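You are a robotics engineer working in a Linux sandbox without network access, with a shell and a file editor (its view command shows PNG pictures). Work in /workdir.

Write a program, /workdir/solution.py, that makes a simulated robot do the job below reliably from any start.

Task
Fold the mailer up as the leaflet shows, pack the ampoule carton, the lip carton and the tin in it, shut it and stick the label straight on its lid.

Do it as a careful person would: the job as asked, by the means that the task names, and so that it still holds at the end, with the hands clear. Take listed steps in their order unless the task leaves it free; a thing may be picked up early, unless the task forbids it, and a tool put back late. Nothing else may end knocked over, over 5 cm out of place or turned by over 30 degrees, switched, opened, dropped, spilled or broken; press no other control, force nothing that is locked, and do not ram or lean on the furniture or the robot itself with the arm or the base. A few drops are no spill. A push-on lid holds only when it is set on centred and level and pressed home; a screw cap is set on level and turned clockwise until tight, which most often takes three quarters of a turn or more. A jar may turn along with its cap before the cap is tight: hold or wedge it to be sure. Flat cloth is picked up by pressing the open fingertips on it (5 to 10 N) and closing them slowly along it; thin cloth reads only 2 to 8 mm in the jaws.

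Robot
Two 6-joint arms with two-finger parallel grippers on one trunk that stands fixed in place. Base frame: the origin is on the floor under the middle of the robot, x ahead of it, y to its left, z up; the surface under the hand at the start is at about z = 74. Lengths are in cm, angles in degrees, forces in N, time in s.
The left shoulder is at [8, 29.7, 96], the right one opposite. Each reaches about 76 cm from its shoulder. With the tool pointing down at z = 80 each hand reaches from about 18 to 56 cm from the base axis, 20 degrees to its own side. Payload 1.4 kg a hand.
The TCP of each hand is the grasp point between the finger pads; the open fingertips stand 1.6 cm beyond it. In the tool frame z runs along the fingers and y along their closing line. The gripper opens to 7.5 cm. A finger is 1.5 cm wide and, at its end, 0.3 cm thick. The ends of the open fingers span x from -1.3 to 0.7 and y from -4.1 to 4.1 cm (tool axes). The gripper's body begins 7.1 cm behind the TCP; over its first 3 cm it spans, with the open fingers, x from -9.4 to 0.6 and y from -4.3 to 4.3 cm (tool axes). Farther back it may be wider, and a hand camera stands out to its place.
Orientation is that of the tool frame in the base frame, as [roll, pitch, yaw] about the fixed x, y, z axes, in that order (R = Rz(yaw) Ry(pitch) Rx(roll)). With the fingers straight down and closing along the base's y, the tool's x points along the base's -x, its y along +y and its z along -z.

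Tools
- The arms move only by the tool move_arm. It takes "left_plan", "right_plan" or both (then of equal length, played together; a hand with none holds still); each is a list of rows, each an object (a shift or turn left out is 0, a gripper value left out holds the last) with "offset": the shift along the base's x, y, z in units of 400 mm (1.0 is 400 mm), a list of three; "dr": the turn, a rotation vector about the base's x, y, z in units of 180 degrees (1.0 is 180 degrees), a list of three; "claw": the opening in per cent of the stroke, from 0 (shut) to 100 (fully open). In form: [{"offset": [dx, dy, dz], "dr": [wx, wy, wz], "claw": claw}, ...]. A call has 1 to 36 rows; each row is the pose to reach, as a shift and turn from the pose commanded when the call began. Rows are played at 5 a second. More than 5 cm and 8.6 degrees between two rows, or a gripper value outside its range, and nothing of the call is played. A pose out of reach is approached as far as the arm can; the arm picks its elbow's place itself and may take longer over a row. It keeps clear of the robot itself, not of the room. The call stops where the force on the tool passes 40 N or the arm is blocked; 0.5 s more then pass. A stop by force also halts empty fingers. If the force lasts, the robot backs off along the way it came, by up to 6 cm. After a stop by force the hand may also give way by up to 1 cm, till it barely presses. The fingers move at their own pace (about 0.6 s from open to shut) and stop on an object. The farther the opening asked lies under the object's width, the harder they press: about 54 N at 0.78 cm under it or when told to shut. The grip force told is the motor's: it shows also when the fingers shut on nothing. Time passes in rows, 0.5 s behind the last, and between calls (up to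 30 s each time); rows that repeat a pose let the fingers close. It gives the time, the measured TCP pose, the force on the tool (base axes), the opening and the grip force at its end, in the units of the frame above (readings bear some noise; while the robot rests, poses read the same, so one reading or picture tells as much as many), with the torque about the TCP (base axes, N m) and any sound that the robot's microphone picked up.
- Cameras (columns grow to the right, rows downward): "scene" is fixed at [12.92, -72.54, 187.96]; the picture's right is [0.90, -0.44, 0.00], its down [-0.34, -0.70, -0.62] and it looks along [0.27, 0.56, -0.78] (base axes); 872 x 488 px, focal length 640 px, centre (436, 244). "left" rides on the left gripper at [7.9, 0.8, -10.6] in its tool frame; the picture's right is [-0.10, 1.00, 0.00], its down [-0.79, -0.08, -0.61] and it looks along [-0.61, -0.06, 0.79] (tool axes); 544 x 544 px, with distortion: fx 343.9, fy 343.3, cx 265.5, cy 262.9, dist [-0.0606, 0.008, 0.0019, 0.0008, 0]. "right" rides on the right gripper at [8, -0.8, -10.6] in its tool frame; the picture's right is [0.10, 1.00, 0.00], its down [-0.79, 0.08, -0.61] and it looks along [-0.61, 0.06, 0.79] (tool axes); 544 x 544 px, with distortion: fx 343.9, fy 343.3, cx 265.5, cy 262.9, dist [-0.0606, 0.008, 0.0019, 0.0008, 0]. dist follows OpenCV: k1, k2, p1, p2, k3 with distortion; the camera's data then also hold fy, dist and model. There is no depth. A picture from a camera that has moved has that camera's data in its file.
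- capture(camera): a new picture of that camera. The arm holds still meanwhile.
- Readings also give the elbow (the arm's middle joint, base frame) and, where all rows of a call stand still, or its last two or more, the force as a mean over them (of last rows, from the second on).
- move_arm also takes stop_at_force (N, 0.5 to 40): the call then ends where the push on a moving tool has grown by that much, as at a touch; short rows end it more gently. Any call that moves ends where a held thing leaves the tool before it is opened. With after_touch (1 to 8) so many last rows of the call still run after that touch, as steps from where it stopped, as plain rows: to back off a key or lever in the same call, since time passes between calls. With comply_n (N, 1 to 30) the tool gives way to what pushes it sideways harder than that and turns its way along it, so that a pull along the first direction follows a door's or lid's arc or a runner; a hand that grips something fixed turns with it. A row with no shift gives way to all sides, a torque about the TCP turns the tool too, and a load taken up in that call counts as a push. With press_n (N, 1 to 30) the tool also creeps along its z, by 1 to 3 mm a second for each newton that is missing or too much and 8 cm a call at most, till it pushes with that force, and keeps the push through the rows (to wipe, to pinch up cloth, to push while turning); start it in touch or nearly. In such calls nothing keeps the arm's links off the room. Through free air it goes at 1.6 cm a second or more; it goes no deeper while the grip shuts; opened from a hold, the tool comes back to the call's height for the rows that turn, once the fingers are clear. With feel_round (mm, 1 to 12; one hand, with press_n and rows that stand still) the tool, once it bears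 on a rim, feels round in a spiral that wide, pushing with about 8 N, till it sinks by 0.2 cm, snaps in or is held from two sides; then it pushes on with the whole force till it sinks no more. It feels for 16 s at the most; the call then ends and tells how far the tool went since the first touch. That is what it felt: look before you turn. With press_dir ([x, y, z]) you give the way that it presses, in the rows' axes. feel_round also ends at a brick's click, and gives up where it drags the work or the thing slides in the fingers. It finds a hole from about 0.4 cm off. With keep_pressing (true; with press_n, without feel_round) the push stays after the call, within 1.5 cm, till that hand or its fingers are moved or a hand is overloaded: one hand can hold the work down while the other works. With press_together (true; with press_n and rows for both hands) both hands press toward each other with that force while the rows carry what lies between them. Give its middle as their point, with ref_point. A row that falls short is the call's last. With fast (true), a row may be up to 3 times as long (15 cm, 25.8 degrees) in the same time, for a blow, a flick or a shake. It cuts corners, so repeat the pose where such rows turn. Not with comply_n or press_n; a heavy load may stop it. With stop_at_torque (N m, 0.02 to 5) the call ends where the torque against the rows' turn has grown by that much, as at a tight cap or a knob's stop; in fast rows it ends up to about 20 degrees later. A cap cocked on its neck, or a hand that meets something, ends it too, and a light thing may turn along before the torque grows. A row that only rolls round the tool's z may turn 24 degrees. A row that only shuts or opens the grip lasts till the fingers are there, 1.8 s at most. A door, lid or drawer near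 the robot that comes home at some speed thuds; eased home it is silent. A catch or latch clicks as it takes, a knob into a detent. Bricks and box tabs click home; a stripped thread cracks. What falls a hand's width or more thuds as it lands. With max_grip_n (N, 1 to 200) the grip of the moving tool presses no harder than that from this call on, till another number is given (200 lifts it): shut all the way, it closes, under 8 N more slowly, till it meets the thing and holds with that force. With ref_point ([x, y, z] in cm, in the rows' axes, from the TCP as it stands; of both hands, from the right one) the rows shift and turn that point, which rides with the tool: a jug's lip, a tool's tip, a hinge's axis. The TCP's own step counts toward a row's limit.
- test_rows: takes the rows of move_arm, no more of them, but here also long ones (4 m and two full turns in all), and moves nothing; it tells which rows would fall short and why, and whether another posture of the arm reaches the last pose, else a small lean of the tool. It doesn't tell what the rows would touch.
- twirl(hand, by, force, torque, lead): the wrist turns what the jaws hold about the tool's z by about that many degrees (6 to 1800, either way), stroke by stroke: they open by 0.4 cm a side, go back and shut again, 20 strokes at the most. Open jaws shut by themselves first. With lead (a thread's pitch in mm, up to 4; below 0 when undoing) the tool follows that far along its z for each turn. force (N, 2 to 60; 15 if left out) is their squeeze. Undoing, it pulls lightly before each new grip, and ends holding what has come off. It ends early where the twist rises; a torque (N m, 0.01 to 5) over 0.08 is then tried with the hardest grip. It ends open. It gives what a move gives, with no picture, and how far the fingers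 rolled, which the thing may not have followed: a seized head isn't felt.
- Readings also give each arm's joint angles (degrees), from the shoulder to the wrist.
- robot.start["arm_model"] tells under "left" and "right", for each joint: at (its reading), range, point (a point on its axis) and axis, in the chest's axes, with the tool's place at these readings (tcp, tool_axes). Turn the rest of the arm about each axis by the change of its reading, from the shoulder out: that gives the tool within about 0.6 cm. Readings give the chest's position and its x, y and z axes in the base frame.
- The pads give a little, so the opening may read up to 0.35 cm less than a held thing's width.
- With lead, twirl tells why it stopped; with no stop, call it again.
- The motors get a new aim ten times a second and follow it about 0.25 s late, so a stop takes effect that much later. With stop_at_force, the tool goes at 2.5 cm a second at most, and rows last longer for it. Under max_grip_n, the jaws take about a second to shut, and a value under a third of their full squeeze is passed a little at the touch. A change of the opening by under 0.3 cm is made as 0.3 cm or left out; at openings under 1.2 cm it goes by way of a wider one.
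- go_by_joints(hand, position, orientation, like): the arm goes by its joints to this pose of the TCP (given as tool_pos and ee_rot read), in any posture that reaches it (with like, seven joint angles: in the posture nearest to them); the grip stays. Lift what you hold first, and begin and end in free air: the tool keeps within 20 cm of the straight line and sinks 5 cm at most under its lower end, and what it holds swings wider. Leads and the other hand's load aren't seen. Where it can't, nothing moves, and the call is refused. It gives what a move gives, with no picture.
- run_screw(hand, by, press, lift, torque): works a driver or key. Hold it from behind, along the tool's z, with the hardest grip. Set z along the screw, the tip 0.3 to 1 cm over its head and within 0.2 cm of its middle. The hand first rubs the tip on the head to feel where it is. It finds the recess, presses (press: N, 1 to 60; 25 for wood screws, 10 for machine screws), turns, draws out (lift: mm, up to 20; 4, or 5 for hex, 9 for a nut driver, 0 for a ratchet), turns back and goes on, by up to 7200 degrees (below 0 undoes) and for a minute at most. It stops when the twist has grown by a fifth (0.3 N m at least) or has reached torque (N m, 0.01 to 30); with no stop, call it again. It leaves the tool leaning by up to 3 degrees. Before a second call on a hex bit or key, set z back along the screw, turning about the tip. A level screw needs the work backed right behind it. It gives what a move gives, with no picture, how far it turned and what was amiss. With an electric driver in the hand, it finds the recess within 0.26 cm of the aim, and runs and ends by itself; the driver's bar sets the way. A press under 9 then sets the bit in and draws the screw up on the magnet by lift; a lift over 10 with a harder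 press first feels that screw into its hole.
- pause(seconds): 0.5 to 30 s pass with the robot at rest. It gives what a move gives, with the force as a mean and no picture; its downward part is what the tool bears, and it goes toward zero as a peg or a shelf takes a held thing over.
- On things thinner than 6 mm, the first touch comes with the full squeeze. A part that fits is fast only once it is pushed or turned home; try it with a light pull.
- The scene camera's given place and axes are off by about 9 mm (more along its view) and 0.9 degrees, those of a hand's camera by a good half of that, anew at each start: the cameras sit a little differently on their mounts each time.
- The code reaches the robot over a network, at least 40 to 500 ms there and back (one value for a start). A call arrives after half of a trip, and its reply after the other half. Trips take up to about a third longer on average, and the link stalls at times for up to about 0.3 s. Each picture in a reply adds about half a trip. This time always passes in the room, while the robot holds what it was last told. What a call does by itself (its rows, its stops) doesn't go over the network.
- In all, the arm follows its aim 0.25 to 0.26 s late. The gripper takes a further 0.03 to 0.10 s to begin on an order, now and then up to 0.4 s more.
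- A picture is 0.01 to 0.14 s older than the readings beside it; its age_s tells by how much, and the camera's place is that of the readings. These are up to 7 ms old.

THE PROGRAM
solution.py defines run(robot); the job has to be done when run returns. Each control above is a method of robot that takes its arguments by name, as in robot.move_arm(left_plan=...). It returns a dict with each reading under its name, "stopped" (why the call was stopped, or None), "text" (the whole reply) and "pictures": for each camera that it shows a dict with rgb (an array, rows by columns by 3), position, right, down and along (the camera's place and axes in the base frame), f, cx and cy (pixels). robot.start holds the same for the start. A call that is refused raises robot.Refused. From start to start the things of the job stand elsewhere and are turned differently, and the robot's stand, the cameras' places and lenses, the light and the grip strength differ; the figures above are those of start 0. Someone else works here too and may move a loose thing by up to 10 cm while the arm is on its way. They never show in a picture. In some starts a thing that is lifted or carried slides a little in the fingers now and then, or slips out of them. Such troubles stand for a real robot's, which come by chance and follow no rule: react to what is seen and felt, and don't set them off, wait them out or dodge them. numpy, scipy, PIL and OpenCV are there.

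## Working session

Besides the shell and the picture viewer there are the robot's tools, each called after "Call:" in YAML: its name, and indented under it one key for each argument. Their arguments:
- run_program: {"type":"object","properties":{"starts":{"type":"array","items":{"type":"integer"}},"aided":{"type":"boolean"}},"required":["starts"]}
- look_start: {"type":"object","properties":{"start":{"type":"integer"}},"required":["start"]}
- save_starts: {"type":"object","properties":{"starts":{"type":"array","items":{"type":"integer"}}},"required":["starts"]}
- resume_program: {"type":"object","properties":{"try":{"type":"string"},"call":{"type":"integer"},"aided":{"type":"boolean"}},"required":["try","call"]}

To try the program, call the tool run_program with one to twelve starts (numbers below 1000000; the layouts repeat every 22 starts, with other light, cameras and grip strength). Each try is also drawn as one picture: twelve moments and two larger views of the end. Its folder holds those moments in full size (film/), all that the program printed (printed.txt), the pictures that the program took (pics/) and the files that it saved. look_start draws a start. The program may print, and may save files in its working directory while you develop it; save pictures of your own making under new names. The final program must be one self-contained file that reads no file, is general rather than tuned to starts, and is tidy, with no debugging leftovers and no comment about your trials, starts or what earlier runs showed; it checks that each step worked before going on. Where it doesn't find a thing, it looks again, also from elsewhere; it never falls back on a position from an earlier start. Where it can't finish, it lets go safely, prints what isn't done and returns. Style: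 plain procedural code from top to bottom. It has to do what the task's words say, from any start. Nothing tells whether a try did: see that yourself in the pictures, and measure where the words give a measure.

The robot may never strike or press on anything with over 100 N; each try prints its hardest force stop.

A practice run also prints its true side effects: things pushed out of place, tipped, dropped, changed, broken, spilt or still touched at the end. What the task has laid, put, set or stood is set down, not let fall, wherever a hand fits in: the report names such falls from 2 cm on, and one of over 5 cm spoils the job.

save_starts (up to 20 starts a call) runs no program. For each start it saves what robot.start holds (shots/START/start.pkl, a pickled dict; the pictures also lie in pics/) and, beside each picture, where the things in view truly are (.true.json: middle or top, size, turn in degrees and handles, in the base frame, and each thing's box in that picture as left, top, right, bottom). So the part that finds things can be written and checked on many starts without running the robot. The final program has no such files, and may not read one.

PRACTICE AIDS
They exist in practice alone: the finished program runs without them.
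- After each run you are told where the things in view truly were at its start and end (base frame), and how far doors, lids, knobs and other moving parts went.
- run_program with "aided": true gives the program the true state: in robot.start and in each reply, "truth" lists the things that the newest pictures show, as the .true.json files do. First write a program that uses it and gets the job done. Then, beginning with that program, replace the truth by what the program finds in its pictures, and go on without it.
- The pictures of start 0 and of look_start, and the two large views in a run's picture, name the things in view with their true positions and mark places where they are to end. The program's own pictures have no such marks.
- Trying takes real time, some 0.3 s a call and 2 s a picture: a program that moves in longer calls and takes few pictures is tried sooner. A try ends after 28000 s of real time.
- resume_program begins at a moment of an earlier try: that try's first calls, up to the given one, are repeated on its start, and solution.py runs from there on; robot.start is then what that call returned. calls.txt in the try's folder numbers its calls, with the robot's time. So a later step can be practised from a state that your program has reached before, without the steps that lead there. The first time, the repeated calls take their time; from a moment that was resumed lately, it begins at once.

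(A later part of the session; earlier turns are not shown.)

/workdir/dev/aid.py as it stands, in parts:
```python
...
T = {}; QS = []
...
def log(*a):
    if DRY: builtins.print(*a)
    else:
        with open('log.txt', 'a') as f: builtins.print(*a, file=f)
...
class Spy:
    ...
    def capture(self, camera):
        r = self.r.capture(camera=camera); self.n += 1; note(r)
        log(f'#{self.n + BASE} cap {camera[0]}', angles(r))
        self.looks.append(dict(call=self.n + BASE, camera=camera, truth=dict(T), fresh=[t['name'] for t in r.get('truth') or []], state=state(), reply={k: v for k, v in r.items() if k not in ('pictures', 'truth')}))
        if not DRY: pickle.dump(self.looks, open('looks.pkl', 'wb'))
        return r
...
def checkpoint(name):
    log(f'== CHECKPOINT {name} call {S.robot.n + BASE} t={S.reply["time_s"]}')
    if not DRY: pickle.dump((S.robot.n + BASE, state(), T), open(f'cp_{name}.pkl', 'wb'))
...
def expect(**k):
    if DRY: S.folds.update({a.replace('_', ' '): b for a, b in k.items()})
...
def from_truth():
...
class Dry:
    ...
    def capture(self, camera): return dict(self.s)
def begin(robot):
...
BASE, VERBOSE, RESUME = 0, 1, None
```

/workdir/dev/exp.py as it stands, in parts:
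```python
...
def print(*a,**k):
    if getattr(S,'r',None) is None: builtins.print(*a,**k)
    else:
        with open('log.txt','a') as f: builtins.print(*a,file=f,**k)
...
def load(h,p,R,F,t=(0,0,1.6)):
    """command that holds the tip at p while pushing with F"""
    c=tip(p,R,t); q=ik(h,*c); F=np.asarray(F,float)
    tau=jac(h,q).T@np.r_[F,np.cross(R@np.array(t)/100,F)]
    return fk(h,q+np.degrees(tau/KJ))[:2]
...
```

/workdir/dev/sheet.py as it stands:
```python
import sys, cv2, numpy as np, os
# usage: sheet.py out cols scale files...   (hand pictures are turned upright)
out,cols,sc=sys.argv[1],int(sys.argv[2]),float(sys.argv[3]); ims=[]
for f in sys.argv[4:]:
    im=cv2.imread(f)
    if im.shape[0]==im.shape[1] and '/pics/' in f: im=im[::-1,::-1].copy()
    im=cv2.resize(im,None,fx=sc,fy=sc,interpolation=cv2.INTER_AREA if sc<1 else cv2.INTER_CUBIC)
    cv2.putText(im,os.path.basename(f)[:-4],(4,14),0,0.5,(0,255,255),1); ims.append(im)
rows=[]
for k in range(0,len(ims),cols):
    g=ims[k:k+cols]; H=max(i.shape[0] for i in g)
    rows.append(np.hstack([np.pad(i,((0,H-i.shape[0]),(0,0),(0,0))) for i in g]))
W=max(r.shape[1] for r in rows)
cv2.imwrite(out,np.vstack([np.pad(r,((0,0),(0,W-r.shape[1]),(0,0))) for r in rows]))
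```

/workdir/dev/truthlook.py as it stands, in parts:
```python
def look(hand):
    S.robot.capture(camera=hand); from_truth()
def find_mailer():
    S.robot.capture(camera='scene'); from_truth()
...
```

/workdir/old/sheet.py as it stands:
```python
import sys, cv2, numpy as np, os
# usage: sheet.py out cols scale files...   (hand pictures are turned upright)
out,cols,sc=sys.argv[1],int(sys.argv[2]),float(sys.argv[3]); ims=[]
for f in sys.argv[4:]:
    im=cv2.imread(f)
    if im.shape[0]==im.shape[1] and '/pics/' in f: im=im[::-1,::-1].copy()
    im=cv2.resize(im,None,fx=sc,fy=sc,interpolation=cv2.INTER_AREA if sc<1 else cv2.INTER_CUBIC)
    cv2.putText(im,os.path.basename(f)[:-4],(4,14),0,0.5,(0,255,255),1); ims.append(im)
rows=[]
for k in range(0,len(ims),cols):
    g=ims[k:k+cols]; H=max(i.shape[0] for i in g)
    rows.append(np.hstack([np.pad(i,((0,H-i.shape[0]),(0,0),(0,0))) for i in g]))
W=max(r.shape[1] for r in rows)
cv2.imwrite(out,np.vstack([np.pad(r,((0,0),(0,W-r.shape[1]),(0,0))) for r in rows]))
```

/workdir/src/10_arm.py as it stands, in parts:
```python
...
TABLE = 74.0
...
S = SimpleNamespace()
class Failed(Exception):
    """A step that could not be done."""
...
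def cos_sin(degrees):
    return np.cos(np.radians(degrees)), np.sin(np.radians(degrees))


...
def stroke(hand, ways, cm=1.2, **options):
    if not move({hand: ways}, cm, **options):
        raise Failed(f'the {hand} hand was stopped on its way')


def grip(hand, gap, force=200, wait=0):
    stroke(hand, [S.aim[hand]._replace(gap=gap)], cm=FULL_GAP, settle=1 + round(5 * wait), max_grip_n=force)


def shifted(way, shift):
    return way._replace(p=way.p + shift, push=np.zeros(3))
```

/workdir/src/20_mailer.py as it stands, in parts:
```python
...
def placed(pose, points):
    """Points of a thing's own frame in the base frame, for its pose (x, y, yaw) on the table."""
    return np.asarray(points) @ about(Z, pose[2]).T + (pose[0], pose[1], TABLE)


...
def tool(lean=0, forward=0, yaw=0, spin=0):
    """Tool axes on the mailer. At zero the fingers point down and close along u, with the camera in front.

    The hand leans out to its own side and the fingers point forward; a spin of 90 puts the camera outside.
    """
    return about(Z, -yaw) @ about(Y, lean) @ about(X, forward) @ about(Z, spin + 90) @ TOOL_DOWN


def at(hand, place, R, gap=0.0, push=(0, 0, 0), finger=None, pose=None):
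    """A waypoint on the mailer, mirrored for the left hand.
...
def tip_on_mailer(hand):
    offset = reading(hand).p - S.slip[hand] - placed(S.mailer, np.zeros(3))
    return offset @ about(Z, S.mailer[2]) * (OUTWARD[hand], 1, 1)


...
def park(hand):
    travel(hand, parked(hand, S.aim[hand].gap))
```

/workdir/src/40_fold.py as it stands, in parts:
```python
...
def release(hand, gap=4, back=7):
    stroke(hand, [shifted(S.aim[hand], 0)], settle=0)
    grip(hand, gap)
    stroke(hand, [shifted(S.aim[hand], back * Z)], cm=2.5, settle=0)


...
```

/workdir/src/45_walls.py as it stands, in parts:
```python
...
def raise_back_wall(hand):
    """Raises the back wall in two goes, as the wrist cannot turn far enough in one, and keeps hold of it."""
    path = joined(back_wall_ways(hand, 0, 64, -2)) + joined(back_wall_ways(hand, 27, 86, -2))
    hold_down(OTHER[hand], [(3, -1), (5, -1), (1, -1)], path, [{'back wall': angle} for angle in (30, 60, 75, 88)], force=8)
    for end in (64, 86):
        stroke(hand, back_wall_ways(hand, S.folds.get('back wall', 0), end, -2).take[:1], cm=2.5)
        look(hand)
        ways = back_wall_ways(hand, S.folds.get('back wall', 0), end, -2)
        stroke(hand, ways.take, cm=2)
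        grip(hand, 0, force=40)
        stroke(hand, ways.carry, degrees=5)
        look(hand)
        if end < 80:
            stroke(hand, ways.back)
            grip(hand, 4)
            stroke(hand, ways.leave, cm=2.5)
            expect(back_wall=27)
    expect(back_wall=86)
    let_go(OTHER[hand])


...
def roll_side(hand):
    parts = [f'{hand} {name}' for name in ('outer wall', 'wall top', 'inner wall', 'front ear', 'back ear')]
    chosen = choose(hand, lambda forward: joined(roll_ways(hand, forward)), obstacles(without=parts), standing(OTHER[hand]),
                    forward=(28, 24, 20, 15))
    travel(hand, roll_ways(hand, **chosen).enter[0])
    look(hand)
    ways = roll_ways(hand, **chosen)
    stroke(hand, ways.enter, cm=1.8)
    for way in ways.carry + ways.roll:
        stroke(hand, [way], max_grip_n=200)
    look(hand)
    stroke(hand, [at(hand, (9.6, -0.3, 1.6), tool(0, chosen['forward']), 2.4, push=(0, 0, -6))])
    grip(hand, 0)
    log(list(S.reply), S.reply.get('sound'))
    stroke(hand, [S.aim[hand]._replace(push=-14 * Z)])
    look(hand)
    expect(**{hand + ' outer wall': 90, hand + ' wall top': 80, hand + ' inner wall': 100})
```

View /workdir/v/leaf.png

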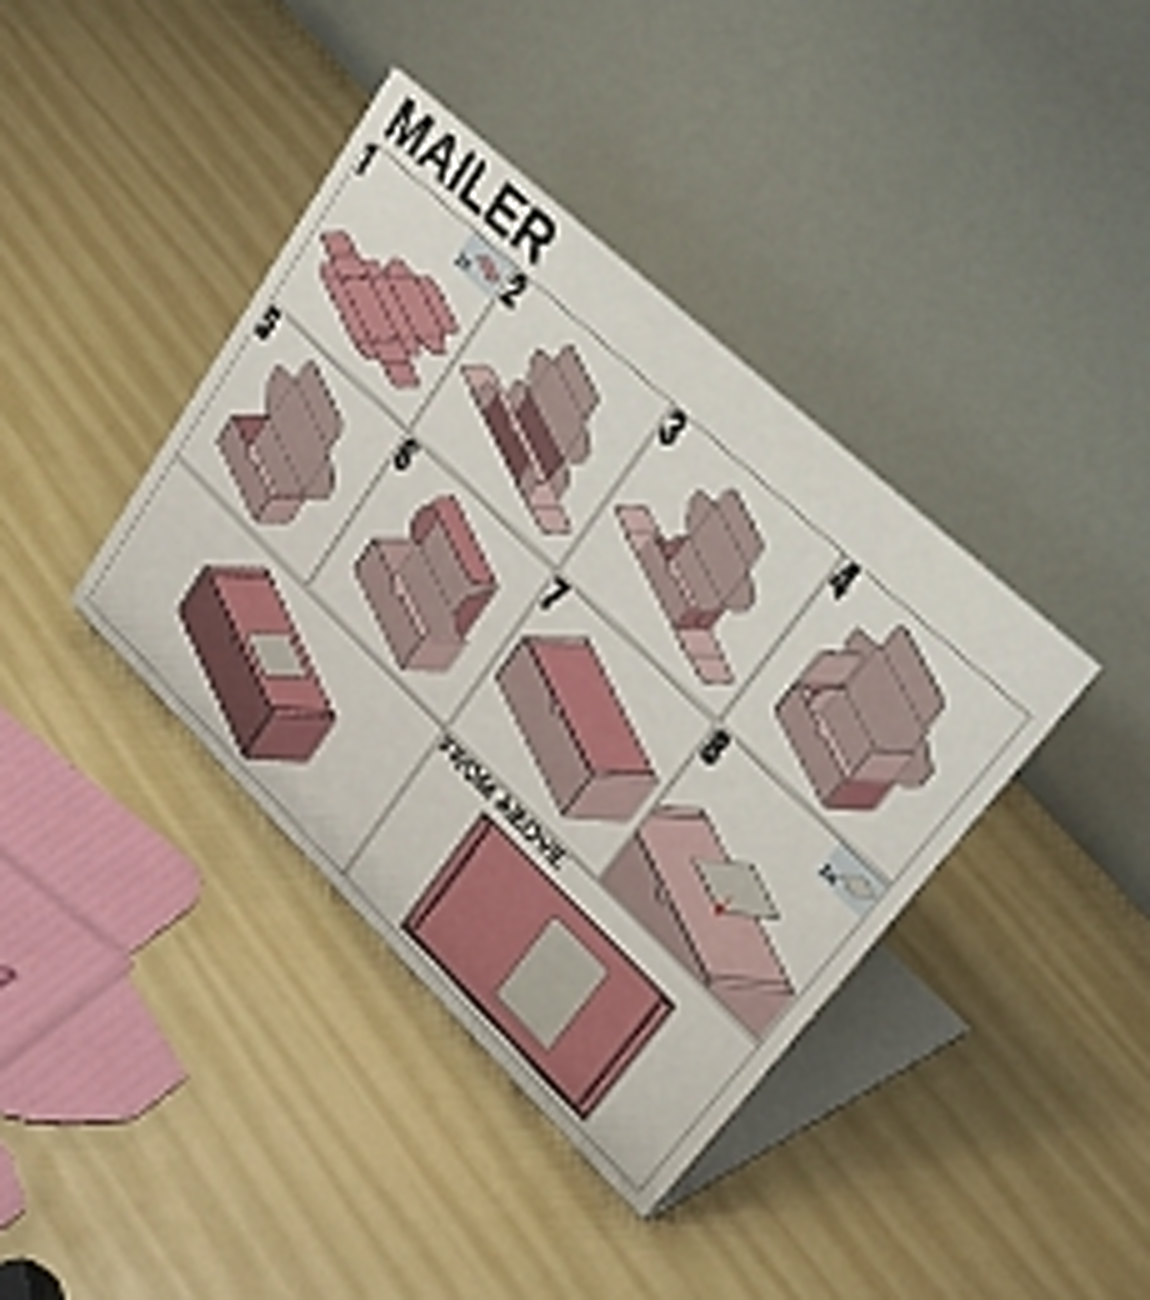

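```bash
cd /workdir && ls runs/041_start1/pics | grep png | tr '\n' ' '; python3 dev/sheet.py v/a.png 3 1.0 runs/037_start1/pics/{194,198,200,202}_left.png runs/045_start1/pics/{305,310}_left.png
```

```text
064_left.png 067_right.png 087_right.png 092_right.png 096_left.png 115_left.png 120_left.png 124_right.png 130_right.png 135_right.png 139_left.png 144_right.png 150_right.png 155_right.png 160_right.png 164_left.png 170_left.png 174_left.png 179_right.png 183_left.png 189_left.png 194_left.png 
```

View /workdir/v/a.png

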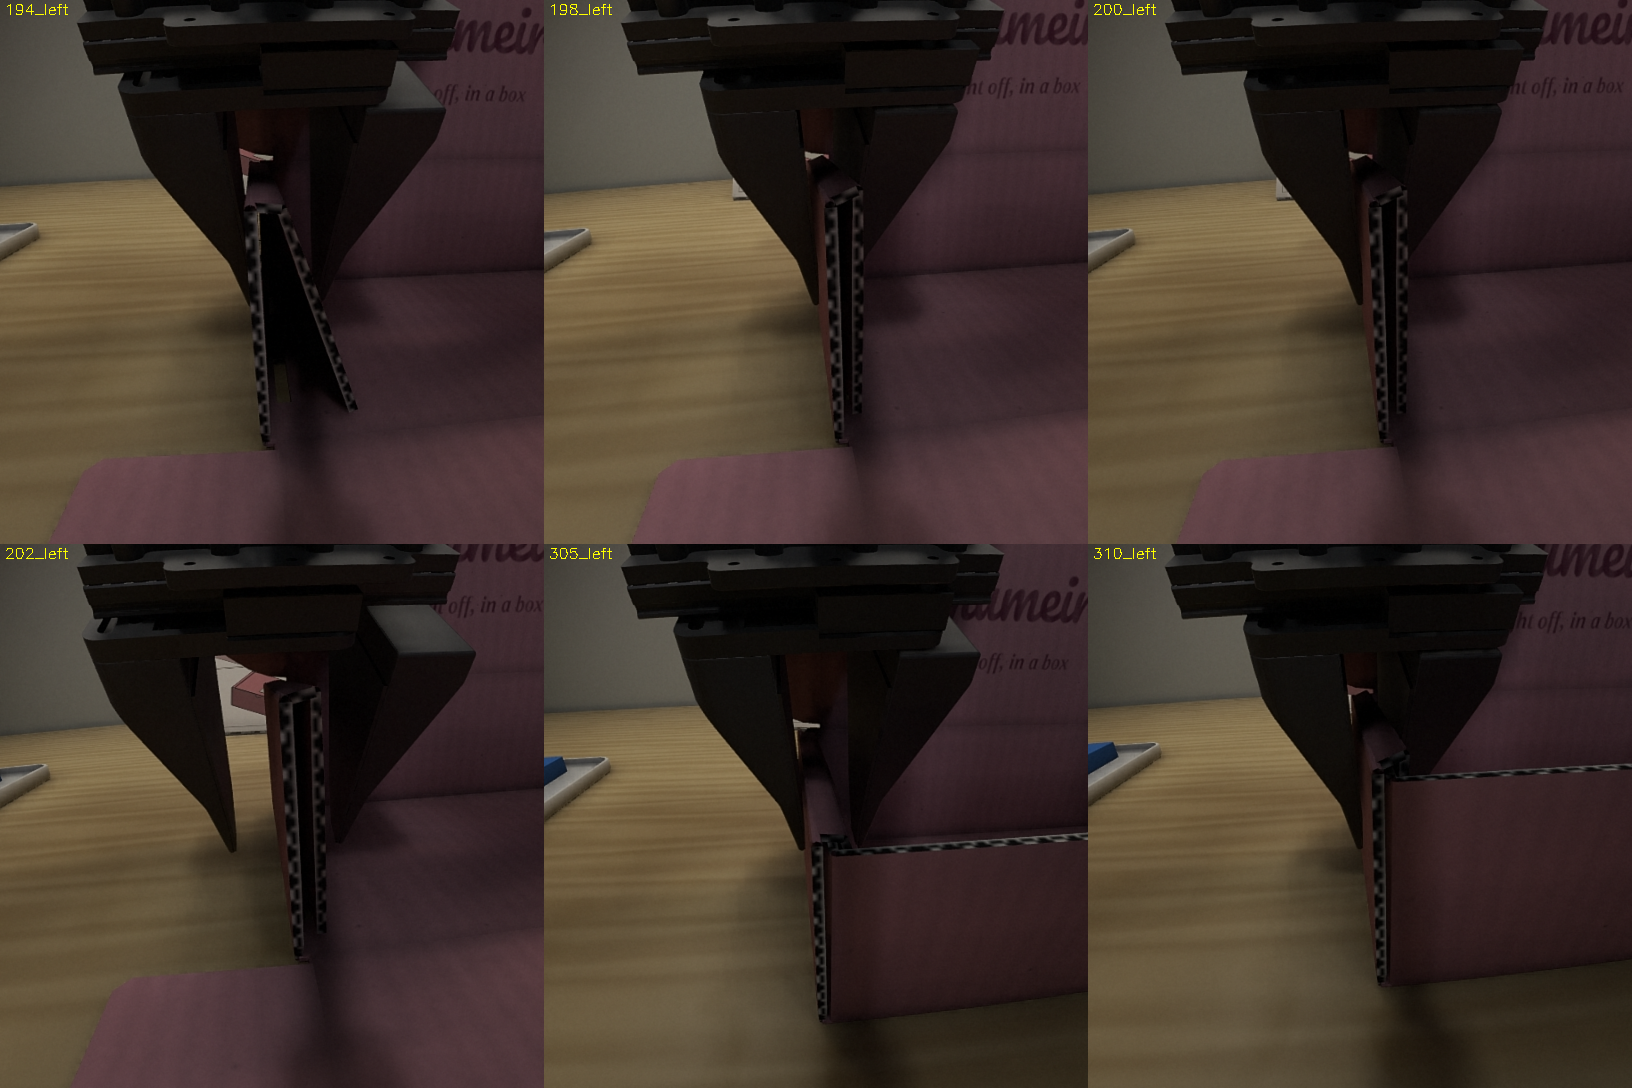

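```bash
cd /workdir && python3 - <<'E'
import cv2,numpy as np,json,glob,pickle
exec(open('src/10_arm.py').read()); exec(open('src/20_mailer.py').read())
L=pickle.load(open('runs/041_start1/looks.pkl','rb'))
print([(l['call'],l['camera']) for l in L])
print(json.load(open('runs/041_start1/pics/124_right.json')))
E
python3 dev/sheet.py v/a.png 3 1.0 runs/041_start1/pics/{120_left,124_right,130_right,135_right,160_right,164_left}.png
```

```text
[(49, 'left'), (52, 'right'), (68, 'right'), (72, 'right'), (75, 'left'), (91, 'left'), (95, 'left'), (99, 'right'), (104, 'right'), (108, 'right'), (112, 'left'), (116, 'right'), (121, 'right'), (125, 'right'), (129, 'right'), (133, 'left'), (138, 'left'), (142, 'left'), (146, 'right'), (150, 'left'), (155, 'left'), (159, 'left')]
{'position': [32.22, -33.03, 88.45], 'right': [-0.0791, 0.9968, -0.0097], 'down': [0.7353, 0.065, 0.6745], 'along': [0.6731, 0.0462, -0.7382], 'f': 343.9, 'cx': 265.5, 'cy': 262.9, 'fy': 343.3, 'dist': [-0.0606, 0.008, 0.0019, 0.0008, 0], 'model': 'radial', 'age_s': 0.027}
```

View /workdir/v/a.png

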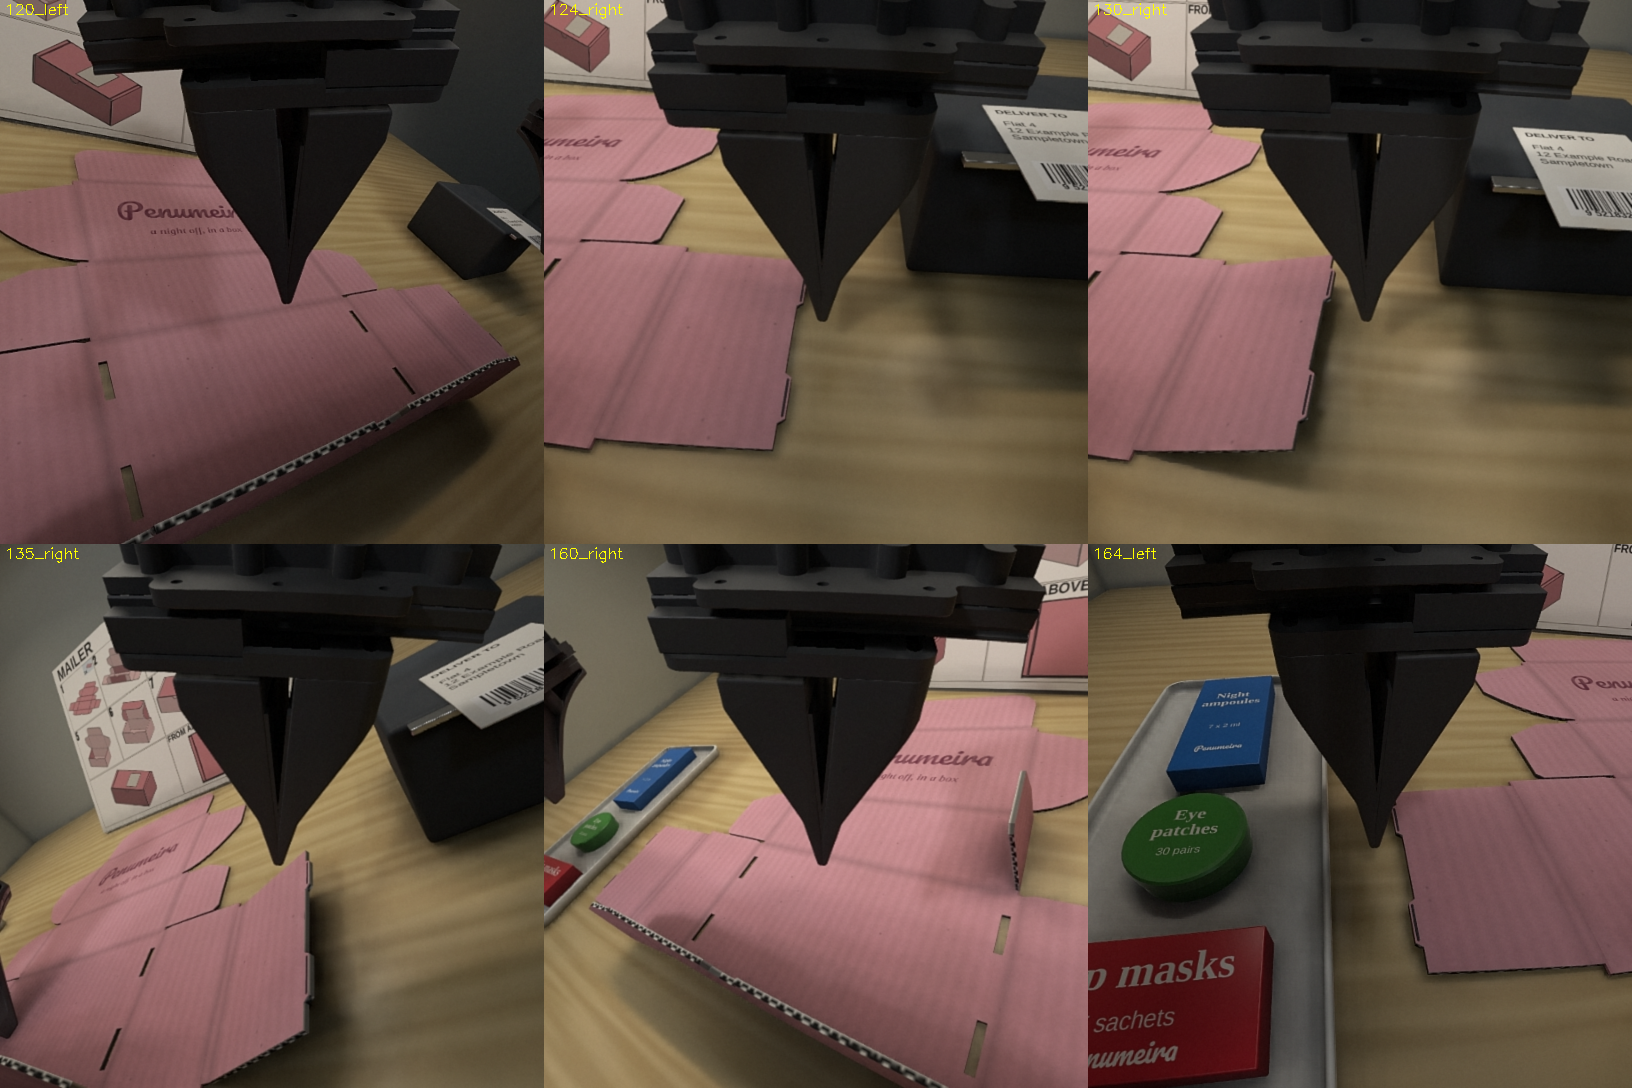

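```bash
cd /workdir && python3 - <<'E'
import cv2,numpy as np,json,glob,pickle
exec(open('src/10_arm.py').read()); exec(open('src/20_mailer.py').read())
L=pickle.load(open('runs/041_start1/looks.pkl','rb'))
files=sorted(glob.glob('runs/041_start1/pics/*.png'))
out=[]
for idx,(u0,u1,v0,v1) in ((6,(-13,-6,-6.5,6.5)),(14,(6,13,-6.5,6.5)),(7,(19.5,26.5,-6.5,6.5))):
    f=files[idx]; cam=json.load(open(f[:-3]+'json')); im=cv2.imread(f); t=L[idx]['truth']['mailer']
    pose=(t['centre'][0],t['centre'][1],t['yaw'])
    us=np.arange(u0,u1,1/70); vs=np.arange(v1,v0,-1/70); U,V=np.meshgrid(us,vs)
    P=placed(pose,np.stack([U,V,np.full(U.shape,0.3)],-1))-cam['position']
    x=P@cam['right']/(P@cam['along']); y=P@cam['down']/(P@cam['along']); r2=x*x+y*y; k=1+cam['dist'][0]*r2+cam['dist'][1]*r2*r2
    o=cv2.remap(im,(cam['f']*x*k+cam['cx']).astype(np.float32),(cam['fy']*y*k+cam['cy']).astype(np.float32),cv2.INTER_CUBIC)
    o=cv2.convertScaleAbs(o,alpha=1.6)
    for u in range(int(np.ceil(u0)),int(u1)+1): cv2.line(o,(int((u-u0)*70),0),(int((u-u0)*70),12),(0,255,255),1); cv2.putText(o,str(u),(int((u-u0)*70)+2,26),0,0.45,(0,255,255),1)
    for v in range(-6,7): cv2.line(o,(0,int((v1-v)*70)),(12,int((v1-v)*70)),(0,255,255),1)
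    out.append(o); print(f)
cv2.imwrite('v/a.png',np.hstack(out))
E
```

```text
runs/041_start1/pics/120_left.png
runs/041_start1/pics/160_right.png
runs/041_start1/pics/124_right.png
```

View /workdir/v/a.png

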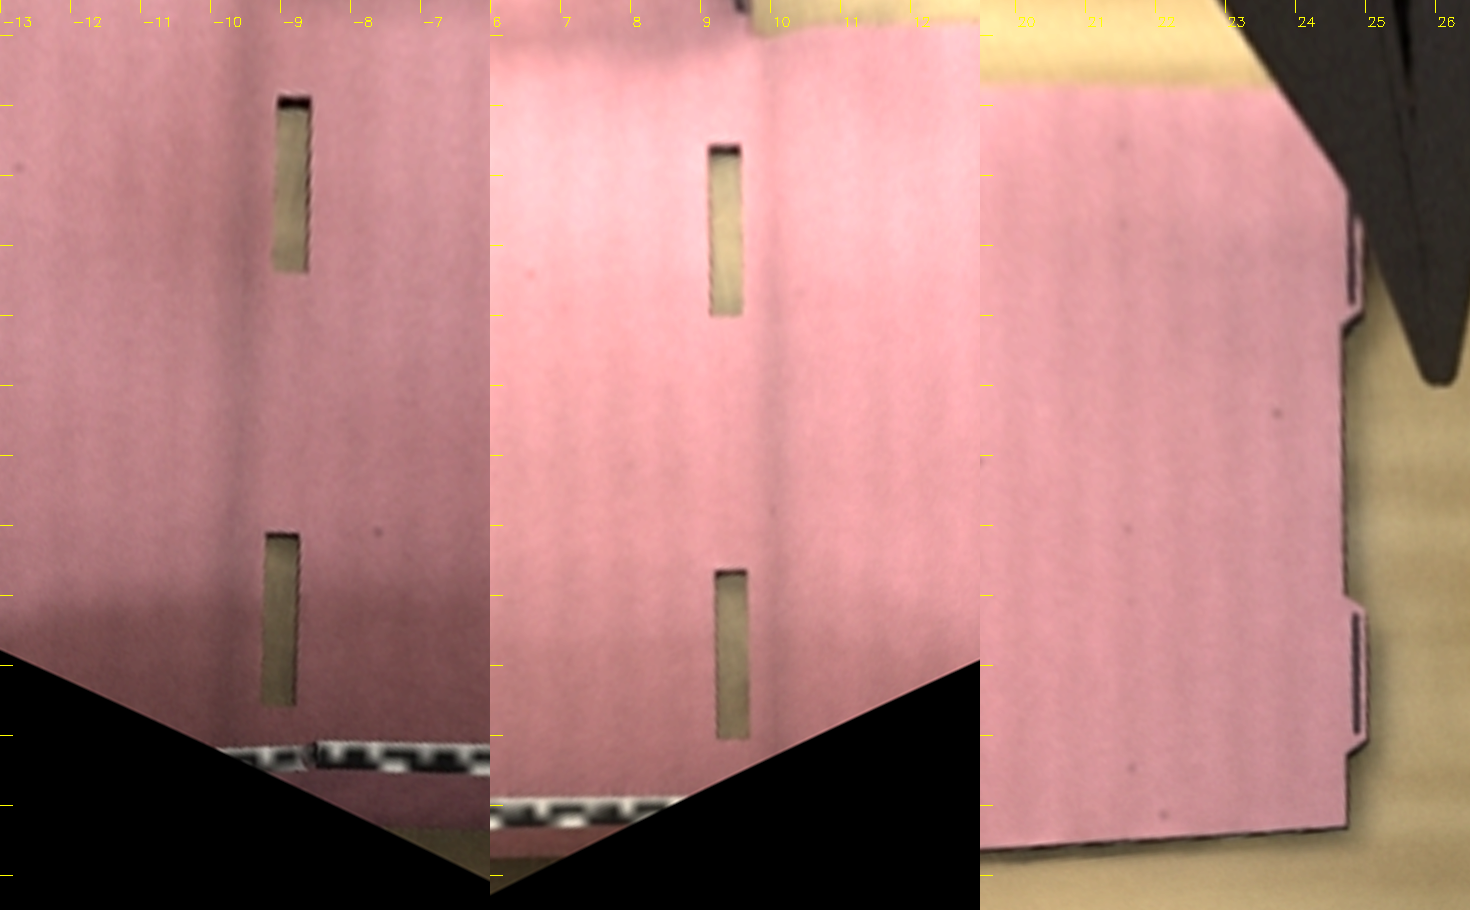

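```bash
cd /workdir
cat > dev/t8.py <<'E'
def edge_of(side):
    o, t, i = (T[f'mailer {side} {n}']['now'] for n in ('outer wall', 'wall top', 'inner wall'))
    d = lambda a: np.array(cos_sin(a))
    return (o, t, i), (np.array([10.33, 0.15]) + 6.79 * d(o) + 0.68 * d(o + t) + 6.55 * d(o + t + i)).round(2)
def run(robot):
    global VERBOSE
    begin(robot); from_truth(); h = 'left'; VERBOSE = 0
    def say(tag):
        log(tag, S.reply[h + '_finger_gap'], S.reply[h + '_grasp_force'], S.reply[h + '_ft_force'], tip_on_mailer(h), *edge_of(h))
    S.robot.capture(camera=h); say('start')
    R = S.aim[h].R
    for f, down in ((6, 16), (12, 26)):
        stroke(h, [S.aim[h]._replace(push=np.zeros(3))]); grip(h, 1.5); say('open')
        top = S.aim[h]._replace(p=np.r_[S.aim[h].p[:2], TABLE + 3.2])
        stroke(h, [top]); grip(h, 0, force=f, wait=1); say(f'grip {f}')
        for d, z in ((down / 2, 0), (down, 0.5), (down, 1.2)):
            stroke(h, [S.aim[h]._replace(p=top.p - z * Z, push=-d * Z)], cm=0.6); say(f'down {d} {z}')
        S.robot.capture(camera=h)
    stroke(h, [S.aim[h]._replace(push=np.zeros(3))]); grip(h, 3.5); say('open')
    stroke(h, [shifted(S.aim[h], 8 * Z)], cm=2.5); S.robot.capture(camera=h); say('up')
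    R = tool(0, 15, yaw=60)
    stroke(h, [at(h, (9.8, -0.5, 10), R)], cm=2.5); say('over')
    for f in (0, 6, 14, 24):
        stroke(h, [at(h, (9.8, -0.5, 7.3), R, push=-f * Z)], cm=0.8); say(f'press {f}')
    stroke(h, [at(h, (9.8, -0.5, 11), R)]); S.robot.capture(camera=h); say('off')
    checkpoint('seated')
E
dev/mk dev/t8.py -r runs/045_start1/cp_roll1.pkl
```

```text
(no output)
```

Call:
resume_program:
  try: "runs/045_start1"
  call: 260
  aided: true

```text
start 1: the program ran to its end; ended at 433 s after 28 calls; force stops 0; side effects: gift right back ear is still touched; picture: runs/047_start1/film.png
truly, at the start (base frame, cm): mailer middle [40.7, -3.7, 74.1], turned -99.0 degrees; ampoule carton middle [54.5, 28.5, 75.2], turned -88.0 degrees; mailer inside top [41.1, -3.8, 74.3], turned -99.0 degrees; lip carton middle [36.5, 28.5, 75.2], turned -88.0 degrees; tin middle [43.8, 28.5, 75.2], turned -90.0 degrees; label middle [47.0, -42.6, 81.5], turned -90.0 degrees; label feeder middle [51.3, -42.6, 77.7], turned -90.0 degrees; mailer right inner wall middle [37.5, -24.7, 74.1], turned to 0.0 degrees (shut 90.0, open 0.0); mailer right wall top middle [38.1, -21.0, 74.1], turned to 0.0 degrees (shut 90.0, open 0.0); goods tray middle [47.0, 28.5, 74.6], turned -90.0 degrees; mailer right outer wall middle [38.7, -17.3, 74.1], turned to -0.0 degrees (shut 90.0, open 0.0); mailer right front ear middle [30.0, -14.8, 74.1], turned to -0.0 degrees (shut 90.0, open 0.0); mailer right back ear middle [47.6, -17.4, 74.1], turned to 0.0 degrees (shut 90.0, open 0.0); mailer left inner wall middle [43.9, 17.2, 74.1], turned to 0.0 degrees (shut 90.0, open 0.0); mailer left front ear middle [33.8, 10.0, 74.1], turned to -0.0 degrees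 (shut 90.0, open 0.0); mailer left wall top middle [43.4, 13.6, 74.1], turned to 0.0 degrees (shut 90.0, open 0.0)
truly, at the end (base frame, cm): mailer middle [37.7, -7.3, 74.2], turned -90.0 degrees; ampoule carton middle [54.5, 28.5, 75.2], turned -88.0 degrees; mailer inside top [38.1, -7.3, 74.3], turned -90.0 degrees; lip carton middle [36.5, 28.5, 75.2], turned -88.0 degrees; tin middle [43.8, 28.5, 75.2], turned -90.0 degrees; label middle [47.0, -42.6, 81.5], turned -90.0 degrees; mailer right back ear middle [41.1, -17.3, 77.6], turned to 90.6 degrees (shut 90.0, open 0.0); mailer left wall top middle [37.8, 2.7, 80.9], turned to 93.1 degrees (shut 90.0, open 0.0); mailer right front ear middle [34.5, -17.2, 77.5], turned to 92.1 degrees (shut 90.0, open 0.0); mailer right outer wall middle [37.7, -21.1, 74.2], turned to 0.7 degrees (shut 90.0, open 0.0); mailer left lid wing middle [44.3, 4.4, 86.4], turned to 0.2 degrees (shut 90.0, open 0.0); mailer right lid wing middle [44.2, -19.0, 86.4], turned to 0.3 degrees (shut 90.0, open 0.0); mailer left inner wall middle [37.8, 2.3, 77.6], turned to 86.2 degrees (shut 90.0, open 0.0); mailer left outer wall middle [37.8, 3.0, 77.6], turned to 89.6 degrees (shut 90.0, open 0.0); mailer left front ear middle [34.5, 2.7, 77.5], turned to 89.5 degrees (shut 90.0, open 0.0); mailer left back ear middle [41.1, 2.7, 77.6], turned to 89.5 degrees (shut 90.0, open 0.0)
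truly, parts that move: mailer right inner wall turns from 90 (shut) to 0 (open) degrees: 0 at the start, 0 to 0 on the way, 0 at the end; mailer right wall top turns from 90 (shut) to 0 (open) degrees: 0 at the start, 0 to 9.3 on the way, 9.3 at the end; mailer right outer wall turns from 90 (shut) to 0 (open) degrees: -0 at the start, -0 to 0.9 on the way, 0.7 at the end; mailer right front ear turns from 90 (shut) to 0 (open) degrees: -0 at the start, -0 to 92.1 on the way, 92.1 at the end; mailer right back ear turns from 90 (shut) to 0 (open) degrees: 0 at the start, 0 to 90.8 on the way, 90.6 at the end; mailer left inner wall turns from 90 (shut) to 0 (open) degrees: 0 at the start, 0 to 111.7 on the way, 86.2 at the end; mailer left front ear turns from 90 (shut) to 0 (open) degrees: -0 at the start, -0 to 90 on the way, 89.5 at the end; mailer left wall top turns from 90 (shut) to 0 (open) degrees: 0 at the start, 0 to 94.2 on the way, 93.1 at the end
```

```bash
cd /workdir && dev/lg
```

```text
runs/047_start1
#261 cap l 37.8,-7.3,-91 t0 bw:86 lfe:90 liw:112 low:90 lwT:68 rbe:90 rfe:92 rwT:9
start 0.86 37.0 [1.6, -1.8, 19.6] [ 9.69 -0.47  2.06] (90.0, 68.3, 111.7) [9.7  0.64]
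open 1.48 0.9 [-2.6, 3.6, 0.3] [ 9.41 -0.04  2.46] (89.5, 71.0, 102.8) [8.98 0.66]
grip 6 1.1 3.8 [1.6, -1.4, -0.6] [ 9.58 -0.2   3.17] (89.8, 69.5, 107.9) [9.4  0.64]
down 8.0 0 1.12 5.2 [-1.1, 1.7, 7.8] [ 9.57 -0.55  2.74] (89.8, 69.5, 107.9) [9.4  0.64]
down 16 0.5 1.12 4.7 [3.4, -2.9, 9.0] [ 9.73 -1.3   0.79] (89.9, 69.5, 108.9) [9.51 0.63]
down 16 1.2 1.1 3.9 [0.9, -0.2, 11.7] [ 9.65 -1.41  0.46] (89.9, 69.4, 109.0) [9.51 0.63]
#269 cap l 37.7,-7.3,-90 t0 bw:86 lfe:90 liw:109 low:90 lwT:69 rbe:90 rfe:92 rwT:9
open 1.5 0.0 [-0.3, 0.7, -2.7] [ 9.59 -0.71  1.42] (89.9, 69.4, 109.0) [9.51 0.63]
grip 12 0.88 20.7 [0.8, 0.7, -0.3] [ 9.65 -0.47  3.28] (90.0, 69.4, 110.7) [9.7  0.63]
down 13.0 0 0.88 19.9 [0.8, -0.5, 14.3] [ 9.73 -0.75  2.94] (90.0, 69.7, 110.4) [9.7  0.63]
   TEXT  ['heard: click, click'] [-1.4, 1.0, 26.3] [-0.3, 0.1, 9.3]
down 26 0.5 0.9 21.7 [-1.4, 1.0, 26.3] [10.19 -1.3   2.01] (90.0, 83.4, 97.0) [9.7  0.47]
down 26 1.2 0.92 22.4 [-0.3, 1.4, 29.1] [10.16 -1.28  1.83] (90.0, 83.5, 96.9) [9.7  0.47]
#277 cap l 37.7,-7.3,-90 t0 bw:86 lfe:90 liw:97 low:90 lwT:84 rbe:90 rfe:92 rwT:9
open 3.5 0.1 [-1.3, 1.1, -0.3] [9.04 0.02 2.87] (89.6, 83.0, 96.3) [9.58 0.48]
#281 cap l 37.7,-7.3,-90 t0 lfe:90 liw:96 low:90 lwT:83 rbe:91 rfe:92 rwT:9
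up 3.5 0.1 [-0.9, 0.6, -2.1] [ 9.68 -0.31 10.  ] (89.6, 83.0, 96.3) [9.58 0.48]
over 0.0 40.7 [-4.8, 3.1, -0.8] [ 9.86 -0.47  9.94] (89.6, 83.0, 96.3) [9.58 0.48]
press 0 0.0 40.7 [-0.2, -0.1, 2.6] [ 9.72 -0.32  7.35] (89.6, 83.0, 96.3) [9.58 0.48]
press 6 0.0 41.0 [1.4, -2.1, 7.7] [ 9.73 -0.37  7.29] (89.6, 83.0, 96.3) [9.58 0.48]
press 14 0.0 40.5 [-3.8, 2.7, 14.2] [ 9.75 -0.48  7.11] (90.0, 88.1, 92.3) [9.7  0.41]
press 24 0.0 41.3 [0.1, -2.1, 24.7] [ 9.8  -0.64  6.78] (90.3, 94.2, 86.2) [9.7  0.34]
#288 cap l 37.7,-7.3,-90 t0 lbe:90 lfe:90 liw:86 low:90 lwT:93 rbe:91 rfe:92
off 0.0 41.3 [-0.7, 1.2, -2.4] [ 9.87 -0.35 10.75] (89.6, 93.1, 86.2) [9.57 0.36]
== CHECKPOINT seated call 288 t=432.5
```

```bash
cd /workdir
python3 - <<'E'
s=open('src/45_walls.py').read()
i=s.index("    look(hand)\n    stroke(hand, [at(hand, (9.6, -0.3, 1.6)")
s=s[:i]+'''    seat_tabs(hand, tool(0, chosen['forward']))
    expect(**{hand + ' outer wall': 90, hand + ' wall top': 84, hand + ' inner wall': 96})


def seat_tabs(hand, R):
    """A light pinch slides down the double wall and draws its tabs into the floor's slots."""
    def way(z, gap, down=0):
        return at(hand, (9.9 - gap / 8, 0, z), R, gap, (0, 0, -down))
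    for squeeze, down in ((12, 26), (15, 29), (9, 26)):
        stroke(hand, [way(3.1, 2)])
        grip(hand, 0, force=squeeze, wait=1)
        stroke(hand, [way(3.1, 0, down / 2), way(2.5, 0, down), way(2.2, 0, down)], cm=0.6)
        clicked = 'click' in S.reply['text']
        stroke(hand, [way(2.2, 0, 9)])
        if clicked:
            return
        stroke(hand, [way(2.2, 1.6)])
    raise Failed(f'the tabs of the {hand} wall did not click home')
'''
s=s.replace("""    for way in ways.carry + ways.roll:
        stroke(hand, [way], max_grip_n=200)
""","""    stroke(hand, ways.carry + ways.roll, max_grip_n=200)
""")
open('src/45_walls.py','w').write(s)
E
cat > dev/t7.py <<'E'
def run(robot):
    begin(robot); from_truth()
    stroke('right', [S.aim['right']._replace(push=-9 * Z)])
    roll_side('left'); checkpoint('roll1')
    stroke('right', [shifted(S.aim['right'], 0)])
    grip('right', 3); stroke('right', [shifted(S.aim['right'], -4 * S.aim['right'].R[:, 2] + 3 * Z), shifted(S.aim['right'], -6 * S.aim['right'].R[:, 2] + 8 * Z)], cm=2); expect(back_wall=84)
    roll_side('right'); checkpoint('roll2')
    release('left'); release('right'); look('left'); look('right'); park('left'); park('right'); look('left'); look('right'); find_mailer(); checkpoint('box')
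E
dev/mk dev/t7.py -r runs/044_start1/cp_back.pkl -d 1
```

```text
--- start 1
  choose roll_side l {'forward': 24} cost 4.5 margin 31 q3 107 strain 0 room 0.4 (0.0s) cloud 0.4 ball 44 row 2/20 at [-29.  -1.   2.] table 4.2 beam 6.0 arm 7.8 <module>
    run(Dry(int(sys.argv[1]))); print('dry ok', S.reply['time_s'], 's', S.robot.n, 'calls', len(S.robot.looks), 'looks')
    ~~~^^^^^^^^^^^^^^^^^^^^^^^
  File "/workdir/solution.py", line 953, in run
    roll_side('left'); checkpoint('roll1')
    ~~~~~~~~~^^^^^^^^
  File "/workdir/solution.py", line 813, in roll_side
    seat_tabs(hand, tool(0, chosen['forward']))
    ~~~~~~~~~^^^^^^^^^^^^^^^^^^^^^^^^^^^^^^^^^^
  File "/workdir/solution.py", line 830, in seat_tabs
    raise Failed(f'the tabs of the {hand} wall did not click home')
Failed: the tabs of the left wall did not click home
```

Call:
resume_program:
  try: "runs/044_start1"
  call: 240
  aided: true

```text
start 1: the program crashed; ended at 457 s after 42 calls; force stops 0; side effects: gift left side is still touched; gift left inner is still touched; gift flap is still touched; picture: runs/048_start1/film.png
truly, at the start (base frame, cm): mailer middle [40.7, -3.7, 74.1], turned -99.0 degrees; ampoule carton middle [54.5, 28.5, 75.2], turned -88.0 degrees; mailer inside top [41.1, -3.8, 74.3], turned -99.0 degrees; lip carton middle [36.5, 28.5, 75.2], turned -88.0 degrees; tin middle [43.8, 28.5, 75.2], turned -90.0 degrees; label middle [47.0, -42.6, 81.5], turned -90.0 degrees; label feeder middle [51.3, -42.6, 77.7], turned -90.0 degrees; mailer right inner wall middle [37.5, -24.7, 74.1], turned to 0.0 degrees (shut 90.0, open 0.0); mailer right wall top middle [38.1, -21.0, 74.1], turned to 0.0 degrees (shut 90.0, open 0.0); goods tray middle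 [47.0, 28.5, 74.6], turned -90.0 degrees; mailer right outer wall middle [38.7, -17.3, 74.1], turned to -0.0 degrees (shut 90.0, open 0.0); mailer right front ear middle [30.0, -14.8, 74.1], turned to -0.0 degrees (shut 90.0, open 0.0); mailer right back ear middle [47.6, -17.4, 74.1], turned to 0.0 degrees (shut 90.0, open 0.0); mailer left inner wall middle [43.9, 17.2, 74.1], turned to 0.0 degrees (shut 90.0, open 0.0); mailer left front ear middle [33.8, 10.0, 74.1], turned to -0.0 degrees (shut 90.0, open 0.0); mailer left wall top middle [43.4, 13.6, 74.1], turned to 0.0 degrees (shut 90.0, open 0.0)
truly, at the end (base frame, cm): mailer middle [39.4, -6.5, 74.3], turned -88.0 degrees; ampoule carton middle [54.5, 28.5, 75.2], turned -88.0 degrees; mailer inside top [39.8, -6.5, 74.4], turned -88.0 degrees; lip carton middle [36.5, 28.5, 75.2], turned -88.0 degrees; tin middle [43.8, 28.5, 75.2], turned -90.0 degrees; label middle [47.0, -42.6, 81.5], turned -90.0 degrees; mailer left outer wall middle [39.0, 3.9, 77.6], turned to 89.8 degrees (shut 90.0, open 0.0); mailer left inner wall middle [39.0, 3.2, 77.7], turned to 98.1 degrees (shut 90.0, open 0.0); mailer left front ear middle [35.8, 3.4, 77.5], turned to 89.5 degrees (shut 90.0, open 0.0); mailer left wall top middle [39.0, 3.6, 81.0], turned to 82.3 degrees (shut 90.0, open 0.0); mailer left back ear middle [42.4, 3.7, 77.6], turned to 89.5 degrees (shut 90.0, open 0.0); mailer right back ear middle [43.3, -16.6, 77.8], turned to 83.9 degrees (shut 90.0, open 0.0); mailer right lid wing middle [47.1, -17.8, 86.6], turned to 0.3 degrees (shut 90.0, open 0.0); mailer back wall middle [45.4, -6.2, 77.7], turned to 85.1 degrees (shut 90.0, open 0.0); mailer lid middle [46.6, -6.1, 86.4], turned to -5.2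 degrees (shut 90.0, open 0.0); mailer right front ear middle [35.4, -18.8, 77.7], turned to 30.3 degrees (shut 90.0, open 0.0)
truly, parts that move: mailer right inner wall turns from 90 (shut) to 0 (open) degrees: 0 at the start, 0 to 13.2 on the way, 13 at the end; mailer right wall top turns from 90 (shut) to 0 (open) degrees: 0 at the start, 0 to 9.3 on the way, 9.1 at the end; mailer right outer wall turns from 90 (shut) to 0 (open) degrees: -0 at the start, -0.6 to 0.3 on the way, 0 at the end; mailer right front ear turns from 90 (shut) to 0 (open) degrees: -0 at the start, -0 to 92.2 on the way, 30.3 at the end; mailer right back ear turns from 90 (shut) to 0 (open) degrees: 0 at the start, 0 to 130.5 on the way, 83.9 at the end; mailer left inner wall turns from 90 (shut) to 0 (open) degrees: 0 at the start, 0 to 108.3 on the way, 98.1 at the end; mailer left front ear turns from 90 (shut) to 0 (open) degrees: -0 at the start, -0 to 91.9 on the way, 89.5 at the end; mailer left wall top turns from 90 (shut) to 0 (open) degrees: 0 at the start, 0 to 93.6 on the way, 82.3 at the end
Traceback (most recent call last):
  File "solution.py", line 956, in run
    roll_side('right'); checkpoint('roll2')
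    ~~~~~~~~~^^^^^^^^^
  File "solution.py", line 813, in roll_side
    seat_tabs(hand, tool(0, chosen['forward']))
    ~~~~~~~~~^^^^^^^^^^^^^^^^^^^^^^^^^^^^^^^^^^
  File "solution.py", line 830, in seat_tabs
    raise Failed(f'the tabs of the {hand} wall did not click home')
<run_path>.Failed: the tabs of the right wall did not click home
```

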